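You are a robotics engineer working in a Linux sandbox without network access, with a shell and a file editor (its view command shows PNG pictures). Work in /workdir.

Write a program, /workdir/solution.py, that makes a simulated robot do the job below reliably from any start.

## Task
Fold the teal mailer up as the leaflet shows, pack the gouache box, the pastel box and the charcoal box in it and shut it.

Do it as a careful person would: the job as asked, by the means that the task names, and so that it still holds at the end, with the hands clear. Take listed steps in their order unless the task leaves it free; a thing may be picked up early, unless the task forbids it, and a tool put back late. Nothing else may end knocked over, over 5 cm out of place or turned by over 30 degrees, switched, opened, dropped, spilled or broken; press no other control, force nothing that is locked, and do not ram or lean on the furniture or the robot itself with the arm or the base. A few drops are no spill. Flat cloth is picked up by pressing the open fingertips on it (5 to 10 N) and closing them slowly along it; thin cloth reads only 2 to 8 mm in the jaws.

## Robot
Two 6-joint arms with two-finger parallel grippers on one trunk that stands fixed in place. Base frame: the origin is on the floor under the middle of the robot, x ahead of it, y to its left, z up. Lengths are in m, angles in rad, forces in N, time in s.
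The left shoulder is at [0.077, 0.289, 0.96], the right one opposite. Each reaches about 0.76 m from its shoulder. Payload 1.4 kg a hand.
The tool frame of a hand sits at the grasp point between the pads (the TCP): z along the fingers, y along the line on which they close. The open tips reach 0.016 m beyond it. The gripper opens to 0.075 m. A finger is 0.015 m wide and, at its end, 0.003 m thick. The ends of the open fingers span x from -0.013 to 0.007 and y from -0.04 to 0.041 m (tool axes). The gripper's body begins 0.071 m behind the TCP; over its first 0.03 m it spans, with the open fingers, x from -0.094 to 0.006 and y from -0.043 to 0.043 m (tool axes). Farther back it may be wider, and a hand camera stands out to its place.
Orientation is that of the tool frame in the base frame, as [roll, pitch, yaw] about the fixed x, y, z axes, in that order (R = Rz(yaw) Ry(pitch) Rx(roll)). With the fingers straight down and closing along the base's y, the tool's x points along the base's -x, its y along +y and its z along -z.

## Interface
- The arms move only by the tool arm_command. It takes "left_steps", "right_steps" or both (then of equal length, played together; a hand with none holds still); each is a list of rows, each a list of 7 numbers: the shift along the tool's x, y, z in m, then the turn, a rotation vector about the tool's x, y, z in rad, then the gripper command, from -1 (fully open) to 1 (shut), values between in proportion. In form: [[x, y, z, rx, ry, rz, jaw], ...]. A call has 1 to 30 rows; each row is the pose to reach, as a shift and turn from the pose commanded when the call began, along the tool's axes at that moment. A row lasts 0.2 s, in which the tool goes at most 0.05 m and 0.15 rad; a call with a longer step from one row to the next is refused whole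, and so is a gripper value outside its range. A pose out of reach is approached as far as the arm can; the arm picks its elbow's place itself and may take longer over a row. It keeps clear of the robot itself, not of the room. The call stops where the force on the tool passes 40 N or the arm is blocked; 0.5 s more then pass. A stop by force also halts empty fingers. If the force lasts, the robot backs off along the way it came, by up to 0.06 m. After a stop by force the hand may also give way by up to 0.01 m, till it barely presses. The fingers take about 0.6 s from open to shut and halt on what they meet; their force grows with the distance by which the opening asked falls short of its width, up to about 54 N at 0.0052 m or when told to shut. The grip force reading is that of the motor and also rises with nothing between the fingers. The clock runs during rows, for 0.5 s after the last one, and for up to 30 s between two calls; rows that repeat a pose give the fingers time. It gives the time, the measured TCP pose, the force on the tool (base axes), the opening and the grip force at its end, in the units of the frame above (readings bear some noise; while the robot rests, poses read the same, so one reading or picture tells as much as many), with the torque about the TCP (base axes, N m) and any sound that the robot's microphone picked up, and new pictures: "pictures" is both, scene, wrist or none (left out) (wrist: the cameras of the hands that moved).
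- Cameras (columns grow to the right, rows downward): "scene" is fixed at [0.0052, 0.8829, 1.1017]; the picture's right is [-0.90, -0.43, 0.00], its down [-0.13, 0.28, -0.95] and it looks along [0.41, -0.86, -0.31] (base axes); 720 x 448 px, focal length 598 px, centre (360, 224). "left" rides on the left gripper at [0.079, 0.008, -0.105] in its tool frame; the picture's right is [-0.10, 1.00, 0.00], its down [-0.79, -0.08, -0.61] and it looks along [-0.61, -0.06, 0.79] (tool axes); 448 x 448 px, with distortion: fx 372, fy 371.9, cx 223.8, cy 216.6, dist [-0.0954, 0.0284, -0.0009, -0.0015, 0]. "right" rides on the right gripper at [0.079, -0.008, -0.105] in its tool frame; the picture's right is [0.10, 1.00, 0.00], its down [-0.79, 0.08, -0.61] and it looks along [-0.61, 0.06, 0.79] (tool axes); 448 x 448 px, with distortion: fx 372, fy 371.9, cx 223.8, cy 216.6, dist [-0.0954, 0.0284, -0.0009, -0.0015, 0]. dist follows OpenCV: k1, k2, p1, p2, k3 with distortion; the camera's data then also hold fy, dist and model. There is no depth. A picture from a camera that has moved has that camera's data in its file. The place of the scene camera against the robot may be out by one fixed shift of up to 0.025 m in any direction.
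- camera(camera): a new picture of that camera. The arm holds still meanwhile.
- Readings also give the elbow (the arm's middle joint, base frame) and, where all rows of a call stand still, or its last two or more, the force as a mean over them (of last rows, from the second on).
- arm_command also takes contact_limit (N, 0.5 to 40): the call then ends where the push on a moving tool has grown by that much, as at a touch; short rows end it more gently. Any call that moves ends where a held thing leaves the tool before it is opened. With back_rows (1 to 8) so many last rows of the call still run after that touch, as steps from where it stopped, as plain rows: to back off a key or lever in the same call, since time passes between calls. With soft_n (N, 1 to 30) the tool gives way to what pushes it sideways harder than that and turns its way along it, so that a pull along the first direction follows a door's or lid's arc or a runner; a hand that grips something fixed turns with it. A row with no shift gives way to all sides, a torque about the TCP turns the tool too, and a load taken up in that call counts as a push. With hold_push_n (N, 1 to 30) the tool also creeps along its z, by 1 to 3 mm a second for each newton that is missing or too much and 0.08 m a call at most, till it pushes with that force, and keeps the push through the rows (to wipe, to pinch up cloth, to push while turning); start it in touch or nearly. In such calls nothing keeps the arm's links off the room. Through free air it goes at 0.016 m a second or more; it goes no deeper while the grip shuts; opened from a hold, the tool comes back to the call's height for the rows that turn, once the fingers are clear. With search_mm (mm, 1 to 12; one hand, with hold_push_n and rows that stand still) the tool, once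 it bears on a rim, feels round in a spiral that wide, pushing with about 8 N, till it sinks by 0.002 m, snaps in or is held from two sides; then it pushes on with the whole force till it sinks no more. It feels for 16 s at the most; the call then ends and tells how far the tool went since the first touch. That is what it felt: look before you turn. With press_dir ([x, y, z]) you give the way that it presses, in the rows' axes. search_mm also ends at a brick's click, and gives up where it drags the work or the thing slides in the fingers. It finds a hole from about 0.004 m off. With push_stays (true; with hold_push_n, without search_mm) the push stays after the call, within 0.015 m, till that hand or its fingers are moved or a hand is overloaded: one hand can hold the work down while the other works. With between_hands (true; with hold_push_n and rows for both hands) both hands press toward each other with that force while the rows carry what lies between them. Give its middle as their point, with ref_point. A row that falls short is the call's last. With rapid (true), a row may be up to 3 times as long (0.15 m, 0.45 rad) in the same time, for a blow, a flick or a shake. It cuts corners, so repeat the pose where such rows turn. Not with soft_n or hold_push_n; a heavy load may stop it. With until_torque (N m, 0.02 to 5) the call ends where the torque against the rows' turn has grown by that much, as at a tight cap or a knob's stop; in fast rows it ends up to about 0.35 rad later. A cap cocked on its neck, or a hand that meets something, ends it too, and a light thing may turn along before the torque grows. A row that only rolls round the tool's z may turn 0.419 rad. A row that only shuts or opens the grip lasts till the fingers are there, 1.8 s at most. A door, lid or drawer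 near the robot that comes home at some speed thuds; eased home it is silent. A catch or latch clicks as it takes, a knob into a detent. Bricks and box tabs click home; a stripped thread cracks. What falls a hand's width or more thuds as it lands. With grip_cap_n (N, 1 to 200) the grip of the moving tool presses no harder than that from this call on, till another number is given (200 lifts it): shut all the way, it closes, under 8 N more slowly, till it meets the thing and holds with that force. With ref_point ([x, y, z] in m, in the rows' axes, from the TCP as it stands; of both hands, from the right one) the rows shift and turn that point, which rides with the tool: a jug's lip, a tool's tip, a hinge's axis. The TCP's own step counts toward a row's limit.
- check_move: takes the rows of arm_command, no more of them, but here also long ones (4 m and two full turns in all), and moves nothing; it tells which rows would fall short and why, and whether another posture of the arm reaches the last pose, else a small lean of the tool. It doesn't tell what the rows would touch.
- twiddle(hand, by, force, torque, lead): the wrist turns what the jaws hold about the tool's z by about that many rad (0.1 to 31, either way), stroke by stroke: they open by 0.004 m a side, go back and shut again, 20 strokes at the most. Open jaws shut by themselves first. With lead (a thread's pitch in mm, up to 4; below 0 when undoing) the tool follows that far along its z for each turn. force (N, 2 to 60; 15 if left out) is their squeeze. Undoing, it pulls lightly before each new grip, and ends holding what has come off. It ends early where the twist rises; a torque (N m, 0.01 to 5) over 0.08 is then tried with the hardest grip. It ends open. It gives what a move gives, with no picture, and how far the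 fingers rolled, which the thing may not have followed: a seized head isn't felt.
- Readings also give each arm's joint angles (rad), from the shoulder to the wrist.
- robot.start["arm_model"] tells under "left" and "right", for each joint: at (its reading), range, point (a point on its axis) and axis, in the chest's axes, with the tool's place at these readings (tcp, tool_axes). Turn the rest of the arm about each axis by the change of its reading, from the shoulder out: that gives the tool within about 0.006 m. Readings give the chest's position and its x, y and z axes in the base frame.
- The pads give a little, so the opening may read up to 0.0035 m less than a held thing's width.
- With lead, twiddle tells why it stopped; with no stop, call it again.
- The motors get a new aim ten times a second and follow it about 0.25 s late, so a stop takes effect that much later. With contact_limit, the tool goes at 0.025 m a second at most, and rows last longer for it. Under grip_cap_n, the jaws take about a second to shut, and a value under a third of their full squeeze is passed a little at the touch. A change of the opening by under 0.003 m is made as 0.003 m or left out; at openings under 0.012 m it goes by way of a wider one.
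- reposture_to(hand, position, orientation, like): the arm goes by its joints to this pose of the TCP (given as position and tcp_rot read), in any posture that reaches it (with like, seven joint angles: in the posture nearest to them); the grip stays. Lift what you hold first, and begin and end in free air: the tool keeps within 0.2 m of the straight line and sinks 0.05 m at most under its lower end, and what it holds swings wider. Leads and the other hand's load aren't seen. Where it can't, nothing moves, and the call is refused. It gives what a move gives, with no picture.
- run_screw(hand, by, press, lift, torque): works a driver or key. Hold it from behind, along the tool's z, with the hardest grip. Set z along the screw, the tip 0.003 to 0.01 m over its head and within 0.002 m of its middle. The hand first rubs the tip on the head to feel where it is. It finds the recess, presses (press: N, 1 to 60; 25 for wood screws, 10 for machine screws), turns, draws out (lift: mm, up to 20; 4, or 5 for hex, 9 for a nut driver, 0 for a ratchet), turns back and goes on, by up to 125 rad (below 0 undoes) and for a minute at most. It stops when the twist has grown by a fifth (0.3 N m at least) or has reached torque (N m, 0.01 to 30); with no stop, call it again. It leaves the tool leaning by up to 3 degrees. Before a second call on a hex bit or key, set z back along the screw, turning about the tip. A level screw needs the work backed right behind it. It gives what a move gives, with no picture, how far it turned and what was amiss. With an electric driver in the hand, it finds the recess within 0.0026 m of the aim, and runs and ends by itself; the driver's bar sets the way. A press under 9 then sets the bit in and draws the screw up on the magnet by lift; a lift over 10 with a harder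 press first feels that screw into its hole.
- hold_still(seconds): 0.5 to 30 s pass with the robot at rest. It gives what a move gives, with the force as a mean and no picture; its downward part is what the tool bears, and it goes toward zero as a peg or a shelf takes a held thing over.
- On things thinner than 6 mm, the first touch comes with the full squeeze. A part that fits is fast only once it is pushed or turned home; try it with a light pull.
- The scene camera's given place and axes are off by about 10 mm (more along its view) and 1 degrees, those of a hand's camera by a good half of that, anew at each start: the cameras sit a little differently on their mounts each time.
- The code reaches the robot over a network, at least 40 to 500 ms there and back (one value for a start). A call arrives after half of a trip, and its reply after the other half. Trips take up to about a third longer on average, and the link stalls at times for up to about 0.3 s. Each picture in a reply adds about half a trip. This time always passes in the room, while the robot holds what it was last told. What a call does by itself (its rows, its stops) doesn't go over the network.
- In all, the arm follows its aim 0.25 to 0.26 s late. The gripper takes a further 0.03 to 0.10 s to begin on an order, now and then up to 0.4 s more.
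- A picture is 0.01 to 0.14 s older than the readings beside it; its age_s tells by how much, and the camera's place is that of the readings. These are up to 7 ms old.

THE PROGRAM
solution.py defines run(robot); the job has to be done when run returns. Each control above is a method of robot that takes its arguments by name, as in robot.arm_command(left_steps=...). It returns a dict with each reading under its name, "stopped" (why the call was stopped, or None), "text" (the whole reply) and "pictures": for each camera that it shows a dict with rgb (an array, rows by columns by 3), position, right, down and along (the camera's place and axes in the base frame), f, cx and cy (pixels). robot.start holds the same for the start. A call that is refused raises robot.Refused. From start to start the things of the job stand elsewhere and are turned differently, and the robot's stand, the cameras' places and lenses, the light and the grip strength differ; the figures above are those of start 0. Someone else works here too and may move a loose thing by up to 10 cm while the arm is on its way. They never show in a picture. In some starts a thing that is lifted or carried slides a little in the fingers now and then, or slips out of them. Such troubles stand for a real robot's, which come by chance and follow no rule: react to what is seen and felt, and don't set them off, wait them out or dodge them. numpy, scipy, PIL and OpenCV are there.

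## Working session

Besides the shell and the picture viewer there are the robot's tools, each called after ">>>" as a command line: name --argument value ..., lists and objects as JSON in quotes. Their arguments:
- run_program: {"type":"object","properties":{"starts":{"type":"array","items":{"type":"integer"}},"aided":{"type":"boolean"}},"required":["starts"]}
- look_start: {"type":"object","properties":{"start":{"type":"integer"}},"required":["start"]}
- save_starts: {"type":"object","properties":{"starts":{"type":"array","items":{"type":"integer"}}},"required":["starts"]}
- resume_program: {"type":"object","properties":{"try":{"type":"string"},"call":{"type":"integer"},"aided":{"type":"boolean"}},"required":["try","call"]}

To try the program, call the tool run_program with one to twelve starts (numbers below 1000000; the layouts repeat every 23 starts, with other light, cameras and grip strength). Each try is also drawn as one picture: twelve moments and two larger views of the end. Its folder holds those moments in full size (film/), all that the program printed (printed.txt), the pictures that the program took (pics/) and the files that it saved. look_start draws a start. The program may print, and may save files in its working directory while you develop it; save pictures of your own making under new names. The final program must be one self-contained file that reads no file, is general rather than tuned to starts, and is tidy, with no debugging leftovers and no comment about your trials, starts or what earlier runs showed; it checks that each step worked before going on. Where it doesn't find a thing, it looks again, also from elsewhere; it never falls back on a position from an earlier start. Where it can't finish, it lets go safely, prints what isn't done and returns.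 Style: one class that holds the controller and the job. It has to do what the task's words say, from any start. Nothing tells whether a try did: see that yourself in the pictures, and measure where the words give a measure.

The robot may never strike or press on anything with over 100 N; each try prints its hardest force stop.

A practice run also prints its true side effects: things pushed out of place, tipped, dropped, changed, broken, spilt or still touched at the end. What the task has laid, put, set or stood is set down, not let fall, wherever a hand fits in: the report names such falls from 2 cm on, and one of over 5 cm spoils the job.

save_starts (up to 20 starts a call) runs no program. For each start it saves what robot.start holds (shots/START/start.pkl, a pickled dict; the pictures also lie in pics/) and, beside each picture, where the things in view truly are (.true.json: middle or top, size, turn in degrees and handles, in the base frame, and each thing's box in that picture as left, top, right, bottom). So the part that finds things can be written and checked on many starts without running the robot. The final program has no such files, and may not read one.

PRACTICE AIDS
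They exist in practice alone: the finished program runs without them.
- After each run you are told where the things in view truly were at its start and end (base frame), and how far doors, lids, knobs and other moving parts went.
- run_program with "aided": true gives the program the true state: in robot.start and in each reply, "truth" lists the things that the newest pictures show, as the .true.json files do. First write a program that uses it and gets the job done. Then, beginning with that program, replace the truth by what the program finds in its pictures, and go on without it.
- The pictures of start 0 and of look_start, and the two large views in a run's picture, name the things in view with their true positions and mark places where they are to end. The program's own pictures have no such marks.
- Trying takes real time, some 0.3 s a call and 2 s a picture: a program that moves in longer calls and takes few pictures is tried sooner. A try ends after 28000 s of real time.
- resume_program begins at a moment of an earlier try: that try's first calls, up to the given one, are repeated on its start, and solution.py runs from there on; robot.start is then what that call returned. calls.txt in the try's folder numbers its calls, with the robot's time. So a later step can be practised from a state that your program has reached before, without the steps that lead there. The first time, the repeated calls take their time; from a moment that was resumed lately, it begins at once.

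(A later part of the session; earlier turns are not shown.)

```bash
cd /workdir; ls; ls dev src tools; wc -l src/* dev/ctl.py; cat mk
```

```text
__pycache__
ck
dev
mk
pics
runs
shots
solution.py
src
start0
tools
view
dev:
base0.py
base1.py
ctl.py
e1.py
e10.py
e11.py
e12.py
e13.py
e14.py
e15.py
e16.py
e17.py
e18.py
e19.py
e2.py
e20.py
e3.py
e4.py
e5.py
e6.py
e7.py
e8.py
e9.py
kin.py
push.py

src:
00_head.py
10_arm.py
20_card.py
30_view.py
40_belief.py

tools:
c1.py
c2.py
c3.py
d1.py
d2.py
d3.py
design.py
draw.py
flat.py
geo0.py
hand1.py
k0.py
kp.py
lay.py
lg.py
lg2.py
lib.py
lib2.py
mont.py
r0.py
r1.py
reach1.py
t1.py
tips.py
tips2.py
top.py
   50 src/00_head.py
  110 src/10_arm.py
   97 src/20_card.py
   82 src/30_view.py
  143 src/40_belief.py
  182 dev/ctl.py
  664 total
#!/bin/bash
# ./mk dev/exp.py : builds an experiment solution.py
cd /workdir
{ cat src/[0-4]*.py; echo "import pickle, traceback, sys; np.set_printoptions(precision=3, suppress=True, linewidth=200)"; cat dev/ctl.py "$@"; cat <<'F'

class _U(pickle.Unpickler):
    def find_class(self, m, n): return globals()[n] if n in ('Belief','View') else super().find_class(m, n)
def run(robot):
    c = Ctl(robot)
    try: exp(c)
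    except Exception: c.say(traceback.format_exc()[-900:]); print('EXC')
    c.save()
F
} > solution.py; python3 -m py_compile solution.py
```

```bash
cd /workdir; cat src/00_head.py src/10_arm.py src/20_card.py
```

```text
"""Folds the teal mailer, packs the three boxes in it and shuts it.

Lengths are in metres and angles in radians, unless a name or a comment says otherwise.
"""
import math

import cv2
import numpy as np
from scipy.spatial.transform import Rotation

MM, DEG = 0.001, math.pi / 180
TABLE_Z = 0.74
HANDS = ("left", "right")
OTHER = {"left": "right", "right": "left"}
SIDE = {"left": 1.0, "right": -1.0}
UP = np.array([0.0, 0.0, 1.0])


def Rx(a):
    c, s = math.cos(a), math.sin(a)
    return np.array([[1, 0, 0], [0, c, -s], [0, s, c]])


def Ry(a):
    c, s = math.cos(a), math.sin(a)
    return np.array([[c, 0, s], [0, 1, 0], [-s, 0, c]])


def Rz(a):
    c, s = math.cos(a), math.sin(a)
    return np.array([[c, -s, 0], [s, c, 0], [0, 0, 1]])


def turn(vector):
    return cv2.Rodrigues(np.asarray(vector, float))[0]


def turn_vector(R):
    return Rotation.from_matrix(R).as_rotvec()


def unit(v):
    v = np.asarray(v, float)
    return v / np.linalg.norm(v, axis=-1, keepdims=True)


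def wrap(a):
    return (a + math.pi) % (2 * math.pi) - math.pi


# ---------------------------------------------------------------- the arms

DOWN = np.diag([-1.0, 1.0, -1.0])
SHOULDER_Z, BASE_X, BASE_Y, SHOULDER_OUT = 0.96, 0.06, 0.3, 0.02
UPPER, FORE, FORE_UP, WRIST, HAND, CRANK = 0.264, 0.245, 0.06, 0.074, 0.1662, 0.044
Q_LOW = np.array([-2.58, -1.536, -1.536, -3.107, -1.536, -2.059])
Q_HIGH = np.array([2.58, 2.059, 1.483, -0.035, 1.536, 2.059])
OPENING = 0.075
TIP = np.array([0.006, 0.0, 0.0155])  # the end of the shut fingers, in tool axes
LINKS = ((SHOULDER_OUT, 0, 0), (0, 0, UPPER), (FORE, 0, FORE_UP), (0, 0, -WRIST), (0, 0, 0), (-CRANK, 0, -HAND))


def about(axis, angle):
    """Rotation matrices about the x, y or z axis (0, 1, 2), for an array of angles."""
    R = np.zeros(np.shape(angle) + (3, 3))
    i, j = (axis + 1) % 3, (axis + 2) % 3
    R[..., axis, axis], R[..., i, i], R[..., j, i] = 1, np.cos(angle), np.sin(angle)
    R[..., j, j], R[..., i, j] = R[..., i, i], -R[..., j, i]
    return R


def chain(hand, q):
    """Points on the six joint axes, the axes, and the tool's place and axes."""
    p, R = np.zeros(q.shape[:-1] + (3,)) + (BASE_X, SIDE[hand] * BASE_Y, SHOULDER_Z), np.eye(3)
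    points, axes = [], []
    for k, axis in enumerate((2, 1, 1, 1, 0, 2)):
        R = R @ about(axis, q[..., k])
        points.append(p)
        axes.append(R[..., axis])
        p = p + R @ LINKS[k]
    return np.stack(points, -2), np.stack(axes, -2), p, R @ DOWN


def solve_arm(hand, p, R):
    """Joint angles for tool poses, and the least room that is left in their ranges."""
    w = p - CRANK * R[..., 0] - HAND * R[..., 2] - (BASE_X, SIDE[hand] * BASE_Y, SHOULDER_Z)
    q0 = np.arctan2(w[..., 1], w[..., 0])
    M = about(2, -q0) @ R @ DOWN
    pitch = np.arctan2(M[..., 0, 2], M[..., 2, 2])
    x = np.hypot(w[..., 0], w[..., 1]) - SHOULDER_OUT + WRIST * np.sin(pitch)
    z = w[..., 2] + WRIST * np.cos(pitch)
    fore, d = math.hypot(FORE, FORE_UP), np.hypot(x, z)
    bend = np.arccos(np.clip((d * d - UPPER ** 2 - fore ** 2) / (2 * UPPER * fore), -1, 1))
    q1 = np.arctan2(x, z) - np.arctan2(fore * np.sin(bend), UPPER + fore * np.cos(bend))
    q2 = bend - math.atan2(FORE, FORE_UP)
    q = np.stack([q0, q1, q2, pitch - q1 - q2, np.arcsin(np.clip(-M[..., 1, 2], -1, 1)),
                  np.arctan2(M[..., 1, 0], M[..., 1, 1])], -1)
    return q, np.minimum(np.minimum(q - Q_LOW, Q_HIGH - q).min(-1), (UPPER + fore - d) * 10)


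def hand_axes(heading, lean=0.0, roll=0.0):
    """Fingers down, the hand's bulk toward `heading`; then tips leaning toward it, and toward its left (degrees)."""
    return about(2, np.radians(heading)) @ about(1, -np.radians(lean)) @ about(0, np.radians(roll)) @ DOWN


def hand_balls():
    """Balls that fill a shut hand (tool axes), their radii, and the side to which each moves as it opens."""
    balls = []
    for z, thick, heel, count in ((14.5, 3, -6, 3), (8, 4, -11, 4), (0, 5, -17, 5), (-10, 7.5, -25, 5), (-20, 10, -32, 5),
                                  (-32, 15, -43, 4), (-45, 21, -58, 4), (-60, 27, -82, 5)):
        balls += [(x, s * thick / 2, z, thick / 2, s) for x in np.linspace(heel, 7 - thick / 2, count) for s in (-1, 1)]
    balls += [(x, y, -75, 11, 0) for x in (-80, -56, -32, -7) for y in (-34, -12, 12, 34)]
    balls += [(-44, 0, z, 31, 0) for z in (-108, -136, -165)]
    balls += [(5, 0, -100, 11, 0), (28, 0, -106, 9, 0), (50, 0, -110, 9, 0), (76, 0, -110, 21, 0)]
    balls = np.array(balls)
    return balls[:, :3] * MM, balls[:, 3] * MM, balls[:, 4:] * (0, 0.5, 0)


BALLS, BALL_RADII, BALL_TRAVEL = hand_balls()
ARM_BALLS = ((4, 5, 0, 0.033), (3, 4, 0, 0.037), (3, 4, 0.5, 0.037), (2, 3, 0.8, 0.042), (2, 3, 0.6, 0.045),
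             (2, 3, 0.4, 0.05), (2, 3, 0.2, 0.05), (2, 3, 0, 0.05))  # between which joints, how far along, radius
BODY_RADII = np.r_[BALL_RADII, 0.031, 0.031, [ball[3] for ball in ARM_BALLS]]


def body_balls(hand, q, opening):
    """Centres of the balls that fill a hand, its wrist and its forearm."""
    points, axes, p, R = chain(hand, q)
    local = BALLS + BALL_TRAVEL * np.asarray(opening)[..., None, None]
    arm = [points[..., 4, :] + out * axes[..., 4, :] for out in (0.04, 0.07)]
    arm += [points[..., a, :] * (1 - share) + points[..., b, :] * share for a, b, share, _ in ARM_BALLS]
    return np.concatenate([p[..., None, :] + local @ np.swapaxes(R, -1, -2), np.stack(arm, -2)], -2)


def cross_matrix(v):
    return np.array([[0, -v[2], v[1]], [v[2], 0, -v[0]], [-v[1], v[0], 0]])


# What makes a hand lie off its reading: joint offsets, sag under gravity, a shift, a lean, a slow
# warp over the table, and the camera's seat on the hand (turn, shift). Expected values and spreads.
ERROR_MEAN = np.r_[np.zeros(6), [0, 2e-3, 3e-3, 12e-3, 12e-3, 0.1], np.zeros(21)]
ERROR_SPREAD = np.r_[[0.012, 0.02, 0.02, 0.07, 0.012, 0.018], [1e-6, 2e-3, 2e-3, 0.012, 0.012, 0.08],
                     [0.012] * 3, [0.012] * 3, [0.012] * 9, [0.009] * 3, [0.005] * 3]
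N_ERROR = len(ERROR_MEAN)


def error_terms(hand, p, R):
    """Matrix from an arm's error terms to the turn and shift of its tool, for a pose as it is read."""
    points, axes, _, _ = chain(hand, solve_arm(hand, p, R)[0])
    centres = np.vstack([points[0], (points[1:5] + points[2:]) / 2, p - R @ (0.04, 0, 0.11)])
    weights = -9.81 * np.array([0, 1.2, 0.9, 0.4, 0.35, 0.7])
    moment = np.cumsum((centres * weights[:, None])[::-1], 0)[::-1] - points * np.cumsum(weights[::-1])[::-1, None]
    torque = axes[:, 0] * moment[:, 1] - axes[:, 1] * moment[:, 0]
    F = np.zeros((6, N_ERROR))
    F[:3, :6], F[3:, :6] = axes.T, np.cross(axes, p - points).T
    F[:, 6:12] = F[:, :6] * torque
    F[3:, 12:15] = F[:3, 15:18] = np.eye(3)
    F[3:, 18:27] = np.kron(np.eye(3), p - (0.38, 0.05, 0.78))
    return F


# ---------------------------------------------------------------- the mailer
# The mailer's own axes: u along its length, v from the front wall to the lid, z up from the table.
# Its panels are given as they lie in the flat blank, in mm; the right half is mirrored for the left.

CARD = 3 * MM


def blank_panels():
    """Name -> (parent, point on the crease, crease axis, outline, which outline edges are cut)."""
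    def whole(half):
        return half + [(-u, v) for u, v in half[::-1]]

    panels = {
        "base": (None, (0, 0), (1, 0), whole([(98.4, -59), (98.4, 59)]), ""),
        "front": ("base", (0, -59), (-1, 0),
                  whole([(3, -114.9), (8, -118), (11, -125.5), (95, -125.5), (95, -59)]), "ccc...ccc."),
        "back": ("base", (0, 59), (1, 0), whole([(95, 59), (95, 126)]), ""),
        "lid": ("back", (0, 126), (1, 0), whole([(87, 126), (87, 241)]), ""),
        "tuck": ("lid", (0, 241), (1, 0),
                 whole([(82, 241), (82, 280), (80.5, 288), (76, 294.5), (69.5, 299), (62, 300.5)]), "c" * 11),
    }
    ear = [(95, 62), (146, 62), (149, 65), (149, 107.5), (123.5, 121.8), (95, 123.8)]
    sides = {
        "outer": ("base", 98.4, [(98.4, -60), (165.4, -60), (165.4, 60), (98.4, 60)], "c.c."),
        "top": ("outer", 165.4, [(165.4, -55.5), (172, -55.5), (172, 55.5), (165.4, 55.5)], "c.c."),
        "inner": ("top", 172, [(172, -55.5), (236.5, -53.5), (236.5, -43), (236.5, -18), (236.5, 18), (236.5, 43),
                               (236.5, 53.5), (172, 55.5)], "cc.c.cc."),
        "front ear": ("front", 95, [(u, -v) for u, v in ear[::-1]], "ccccc."),
        "back ear": ("back", 95, ear, "ccccc."),
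        "wing": ("lid", 87, [(87, 128), (100, 130.5), (110, 135), (120, 143), (130, 155), (144, 176), (144, 213),
                             (87, 233)], "ccccccc."),
    }
    for side, s in (("left", -1), ("right", 1)):
        for name, (parent, u, outline, cut) in sides.items():
            parent = parent if parent in panels else f"{side} {parent}"
            if s < 0:
                outline, cut = [(-a, b) for a, b in outline[::-1]], cut[-2::-1] + cut[-1]
            panels[f"{side} {name}"] = (parent, (s * u, 0), (0, -s), outline, cut)
    return {name: (parent, np.array([*at, 1.5]) * MM, np.array([*axis, 0.0]), np.array(outline) * MM, cut)
            for name, (parent, at, axis, outline, cut) in panels.items()}


PANELS = blank_panels()
CREASES = [name for name in PANELS if name != "base"]
SLOTS = [np.array([(94, 19), (89.3, 19), (89.3, 43), (94, 43)])[::su * sv] * (su * MM, sv * MM)
         for su in (1, -1) for sv in (1, -1)]


def panel_frames(angles):
    """Where the points of the flat blank go at these crease angles: name -> (R, shift)."""
    frames = {"base": (np.eye(3), np.zeros(3))}
    for name in CREASES:
        parent, at, axis, _, _ = PANELS[name]
        R, t = frames[parent]
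        Q = turn(axis * angles.get(name, 0.0))
        frames[name] = (R @ Q, t + R @ (at - Q @ at))
    return frames


def cut_edge_samples(step=4 * MM):
    """Points along the cut edges with their outward normals, and the panel that each belongs to."""
    edges = [(name, outline[i], outline[(i + 1) % len(outline)])
             for name, (_, _, _, outline, cut) in PANELS.items() for i, c in enumerate(cut) if c == "c"]
    edges += [("base", slot[i], slot[(i + 1) % 4]) for slot in SLOTS for i in (1, 3)]
    points, normals, owners = [], [], []
    for name, a, b in edges:
        count, along = max(1, int(np.linalg.norm(b - a) / step)), unit(b - a)
        for k in range(count):
            points.append([*(a + (b - a) * (k + 0.5) / count), CARD / 2])
            normals.append([along[1], -along[0], 0.0])
            owners.append(name)
    return np.array(points), np.array(normals), np.array(owners)


EDGE_POINTS, EDGE_NORMALS, EDGE_OWNERS = cut_edge_samples()




def convex(outline):
    return cv2.convexHull(outline.astype(np.float32))[:, 0].astype(float)


def borders(polygon):
    """Outward normals and offsets of the sides of a convex polygon."""
    normals = unit((np.roll(polygon, -1, 0) - polygon)[:, ::-1] * (1, -1))
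    return normals, (normals * polygon).sum(1)


BORDERS = {name: borders(convex(panel[3])) for name, panel in PANELS.items()}


def panel_gap(name, points):
    """How far points, given in a panel's flat axes, are from it."""
    normals, offsets = BORDERS[name]
    beside, off = (points[..., :2] @ normals.T - offsets).max(-1), np.abs(points[..., 2] - CARD / 2) - CARD / 2
    return np.hypot(np.maximum(beside, 0), np.maximum(off, 0)) + np.minimum(np.maximum(beside, off), 0)
```

```bash
cd /workdir; cat dev/ctl.py; cat dev/e20.py
```

```text
from collections import namedtuple
Key = namedtuple('Key', 'tip R width jaw force')   # middle between the fingertips
STIFFNESS = np.array([80, 80, 80, 10, 10, 10.])


def key(finger, uvz, angles, width, jaw=None, push=0.0):
    R = hand_axes(*angles) if np.ndim(angles) == 1 else angles
    return Key(np.array(uvz, float) * MM - finger * R[:, 1] * (width / 2 + 1) * MM, R, width * MM,
               1 - 2 * width / 75 if jaw is None else jaw, -push * UP if np.ndim(push) == 0 else np.array(push, float))


def moved(k, o, Q):
    return k._replace(tip=o + Q @ k.tip, R=Q @ k.R, force=Q @ k.force)


def arc(name, flat, **angles):
    R, t = panel_frames({k.replace('_', ' '): v * DEG for k, v in angles.items()})[name]
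    return (R @ (np.array(flat, float) * MM) + t) / MM


class Ctl:
    def __init__(self, robot):
        self.robot, self.reply = robot, robot.start
        self.belief = Belief()
        self.command = {h: self.read(h) for h in HANDS}
        self.jaw = {h: -1.0 for h in HANDS}
        self.aim = {h: self.where(h) for h in HANDS}
        self.calls = 0
        self.log = []
        self.truth = {}
        self.note(robot.start)
        self.out = open('log.txt', 'w')

    def say(self, *a):
        print(*a, file=self.out, flush=True)

    def note(self, r):
        for t in r.get('truth', []):
            self.truth[t['name'].replace('teal mailer ', '')] = t
        self.fresh = [t['name'].replace('teal mailer ', '') for t in r.get('truth', [])]
        self.log.append((self.calls, dict(r), self.belief.x.copy()))
        if r.get('sound'): self.say('   sound', r['sound'])

    def call(self, name, **kw):
        r = getattr(self.robot, name)(**kw)
        self.calls += 1
        if 'left_position' in r or 'right_position' in r:
            self.reply = {**self.reply, **r}
        self.note(r)
        return r

    def read(self, hand):
        return np.array(self.reply[hand + "_position"]), Rotation.from_euler("xyz", self.reply[hand + "_tcp_rot"]).as_matrix()

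    def where(self, hand):
        p, R = self.belief.true_pose(hand, *self.read(hand))
        return Key(p + R @ TIP, R, self.reply[hand + '_gripper_width'], self.jaw[hand], np.zeros(3))

    def order(self, hand, k):
        p, R = self.belief.pose_to_read(hand, k.tip - k.R @ TIP, k.R)
        q, m = solve_arm(hand, p, R)
        if k.force.any():
            points, axes, _, _ = chain(hand, q)
            q = q + np.cross(axes, p + R @ TIP - points) @ k.force / STIFFNESS
            p, R = chain(hand, q)[2:]
            m = min(m, solve_arm(hand, p, R)[1])
        if m < 0: raise RuntimeError(f'{hand} out of reach {q} {m}')
        return p, R

    def play(self, paths, **options):
        count = max(map(len, paths.values()))
        paths = {h: rows + rows[-1:] * (count - len(rows)) for h, rows in paths.items()}
        poses = {h: [self.order(h, k) for k in rows] for h, rows in paths.items()}
        pictures = options.pop('pictures', 'none')
        k = 0
        while k < count:
            n = min(30, count - k)
            for h in poses:
                for i in range(n):
                    if np.linalg.norm(turn_vector(self.command[h][1].T @ poses[h][k + i][1])) > 1.6:
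                        n = max(i, 1); break
            steps = {}
            for h in poses:
                p0, R0 = self.command[h]
                steps[h + '_steps'] = [[*map(float, R0.T @ (p - p0)), *map(float, turn_vector(R0.T @ R)), float(row.jaw)] for (p, R), row in zip(poses[h][k:k + n], paths[h][k:k + n])]
            k += n
            r = self.call('arm_command', **steps, **options, pictures=pictures if k == count else 'none')
            short = [key for key in r if 'reach' in key]
            for h in poses:
                self.command[h], self.aim[h], self.jaw[h] = poses[h][k - 1], paths[h][k - 1], paths[h][k - 1].jaw
            if r['stopped'] or short:
                self.say('STOP', self.calls, r['stopped'], [(key[:5], r[key][:90]) for key in short])
                for h in (HANDS if r['stopped'] else poses): self.command[h], self.aim[h] = self.read(h), self.where(h)
                break
        return r

    def rows(self, hand, keys, speed=0.12, spin=0.55, hold=0):
        a, out = self.aim[hand], []
        for b in keys:
            rv = turn_vector(a.R.T @ b.R)
            n = int(np.ceil(5 * max(0.01, np.linalg.norm(b.tip - a.tip) / speed, np.linalg.norm(rv) / spin, np.linalg.norm(b.force - a.force) / 25)))
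            for t in np.arange(1, n + 1) / n:
                w = a.width + (b.width - a.width) * t
                out.append(Key(a.tip + (b.tip - a.tip) * t, a.R @ turn(rv * t), w, b.jaw if 1 in (a.jaw, b.jaw) else 1 - 2 * w / OPENING, a.force + (b.force - a.force) * t))
            a = b
        return out + out[-1:] * hold

    def move(self, hand, *keys, speed=0.12, spin=0.55, hold=0, exact=0, **options):
        r = self.play({hand: self.rows(hand, keys, speed, spin, hold)}, **options)
        for _ in range(exact):
            miss = keys[-1].tip - self.where(hand).tip
            if np.linalg.norm(miss) < 0.002: break
            r = self.play({hand: self.rows(hand, [self.aim[hand]._replace(tip=self.aim[hand].tip + miss)], .05)})
        return r

    def shift(self, hand, d, **kw):
        k = self.aim[hand]
        return self.move(hand, k._replace(tip=k.tip + d, force=np.zeros(3)), **kw)

    def swing(self, hand, goal, **options):
        a, b = solve_arm(hand, *self.command[hand])[0], solve_arm(hand, *self.order(hand, goal))[0]
        p, R = chain(hand, a + (b - a) * np.linspace(0, 1, 21)[:, None])[2:]
        n = int(np.ceil(20 * max(np.linalg.norm(np.diff(p, axis=0), axis=1).max() / 0.04, np.linalg.norm(turn_vector(np.swapaxes(R[:-1], 1, 2) @ R[1:]), axis=1).max() / 0.13)) or 1)
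        poses = [self.belief.true_pose(hand, *chain(hand, a + (b - a) * k / n)[2:]) for k in range(1, n + 1)]
        return self.play({hand: [goal._replace(tip=p + R @ TIP, R=R) for p, R in poses]}, **options)

    def view(self, hand, r=None):
        r = r or self.call('camera', camera=hand)
        return View(hand, r['pictures'][hand], *self.read(hand), self.reply[hand + '_gripper_width'])

    def blind(self, v):
        dark = ((v.teal < .15) & (v.light < .33 * np.percentile(v.light, 95))).astype(np.uint8)
        return cv2.dilate(cv2.morphologyEx(dark, cv2.MORPH_OPEN, np.ones((7, 7))), np.ones((3, 3))).astype(np.float32)

    def K(self, *a, **kw):
        return moved(key(*a, **kw), *self.belief.mailer())

    def M(self, p):
        o, A = self.belief.mailer(); return (p - o) @ A / MM

    def sync(self):
        if 'teal mailer' not in self.fresh: self.call('camera', camera='scene')
        t = self.truth['teal mailer']
        self.belief.place_mailer(*t['centre'][:2], t['yaw'] * DEG, 0.0005, 0.005)

    def checkpoint(self, name):
        pickle.dump({k: (v.__dict__ if k == 'belief' else {h: tuple(x) for h, x in v.items()} if k == 'aim' else v) for k, v in self.__dict__.items() if k not in ('robot', 'log', 'out')}, open(name + '.ck', 'wb'))
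        self.say('checkpoint', name, self.calls)

    def restore(self, path):
        d = pickle.load(open('/workdir/runs/' + path + '.ck', 'rb')); self.belief.__dict__.update(d.pop('belief')); self.__dict__.update(d)
        self.aim = {h: Key(*x) for h, x in d['aim'].items()} if 'aim' in d else {h: self.where(h) for h in HANDS}

    def tips(self, tag, *hands):
        s = f'{tag} #{self.calls}'; Q = self.belief.mailer()[1]
        f = lambda v: ','.join(f'{x:.0f}' for x in v)
        for h in hands:
            k = self.where(h); y = k.R[:, 1] * (k.width / 2 + MM)
            a = Rotation.from_matrix(Q.T @ k.R @ DOWN).as_euler('ZYX', degrees=True) * (1, -1, 1)
            s += f' {h[0]}:' + (f'L{f(self.M(k.tip + y))} R{f(self.M(k.tip - y))}' if k.width > .008 else f(self.M(k.tip))) + f' A{f(a)} w{k.width * 1000:.1f} g{self.reply[h + "_grasp_force"]:.0f} F{f(np.array(self.reply[h + "_ft_force"]) @ Q)}'
        t = self.truth['teal mailer']
        s += f' | {f(self.M(np.array(t["centre"])))} y{t["yaw"] - self.belief.x[POSE][5] / DEG:.0f} t{t["tilt"]} '
        seen = self.__dict__.setdefault('shown', {})
        for n, t in sorted(self.truth.items()):
            if abs(t.get('now', 0) - seen.get(n, 0)) > 0.9:
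                s += ''.join(w[0] for w in n.split()) + f'={t["now"]:.0f} '; seen[n] = t['now']
        self.say(s)

    def angle(self, name):
        if name not in self.fresh: self.call('camera', camera='scene')
        return self.truth[name]['now']

    def save(self):
        pickle.dump(self.log, open('log.pkl', 'wb'))

    def pose(self):
        t = self.truth['teal mailer']
        return f"pose {t['centre']} {t['yaw']} tilt {t['tilt']}"

    def park(self, h, up=.86):
        if self.aim[h].tip[2] < up: self.shift(h, UP * (up - self.aim[h].tip[2]))
        self.swing(h, key(0, (280, 360 * SIDE[h], 920), (0,), self.aim[h].width * 1000))
def exp(c):
    c.restore('023_start1/a')
    h = 'left'; name = 'front wall'
    K = lambda z, tilt, w, jaw=None, v=-54, push=0: c.K(1, (-50, v, z), (0, 2, -tilt), w, jaw, push)
    c.swing(h, K(40, -2.8, 75))
    c.move(h, K(10, -2.8, 75), hold=1)
    c.move(h, K(3, -2.8, 75, push=8), speed=0.03, hold=1); c.tips('press', h)
    c.move(h, K(3, -2.8, 68, v=-57, push=8), hold=1); c.tips('near', h)
    w = 67
    for n in range(4):
        c.move(h, K(3, -1.5, w, v=-57, push=24)); c.tips('deep', h)
        c.move(h, K(3, -1.5, w, 1, v=-57, push=24), hold=1, grip_cap_n=18 if n == 0 else 12); c.tips('grip', h)
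        w = c.reply[h + '_gripper_width'] * 1000
        c.move(h, *[K(3, a, w, 1, v=-57, push=24) for a in (10, 20, 32)], spin=0.4); c.tips('roll', h)
        c.move(h, K(3, 32, 75, v=-56, push=15), hold=1, grip_cap_n=200); c.tips('open', h)
        c.move(h, K(3, 16, 75, v=-55, push=12), K(3, 0, 75, v=-55, push=12)); c.tips('back', h)
        a = c.angle(name); w = 66.5 * math.cos(a * DEG) + 5
        if a > 40: break
    for w in (40, 25, 10):
        c.move(h, *[K(3, 0, x, v=-56, push=20) for x in (w + 10, w + 5, w)], speed=.02); c.tips(f'w{w}', h)
    c.move(h, K(3, 0, 3, 1, v=-56, push=20), hold=2); c.tips('shut', h)
    for a in (18, 24):
        c.move(h, K(3, a, 3, 1, v=-56, push=15), spin=.3); c.tips(f'a{a}', h)
        c.move(h, K(3, 0, 3, 1, v=-56, push=15), spin=.3)
        c.move(h, K(3, 0, 25, v=-46, push=5), hold=2); c.tips('open', h)
        if c.angle(name) > 86: break
        c.move(h, K(3, 0, 3, 1, v=-56, push=5), hold=2)
    c.move(h, K(80, 0, 25, v=-46)); c.park(h); c.sync(); c.tips('end'); c.say(c.pose())
    c.checkpoint('b')
```

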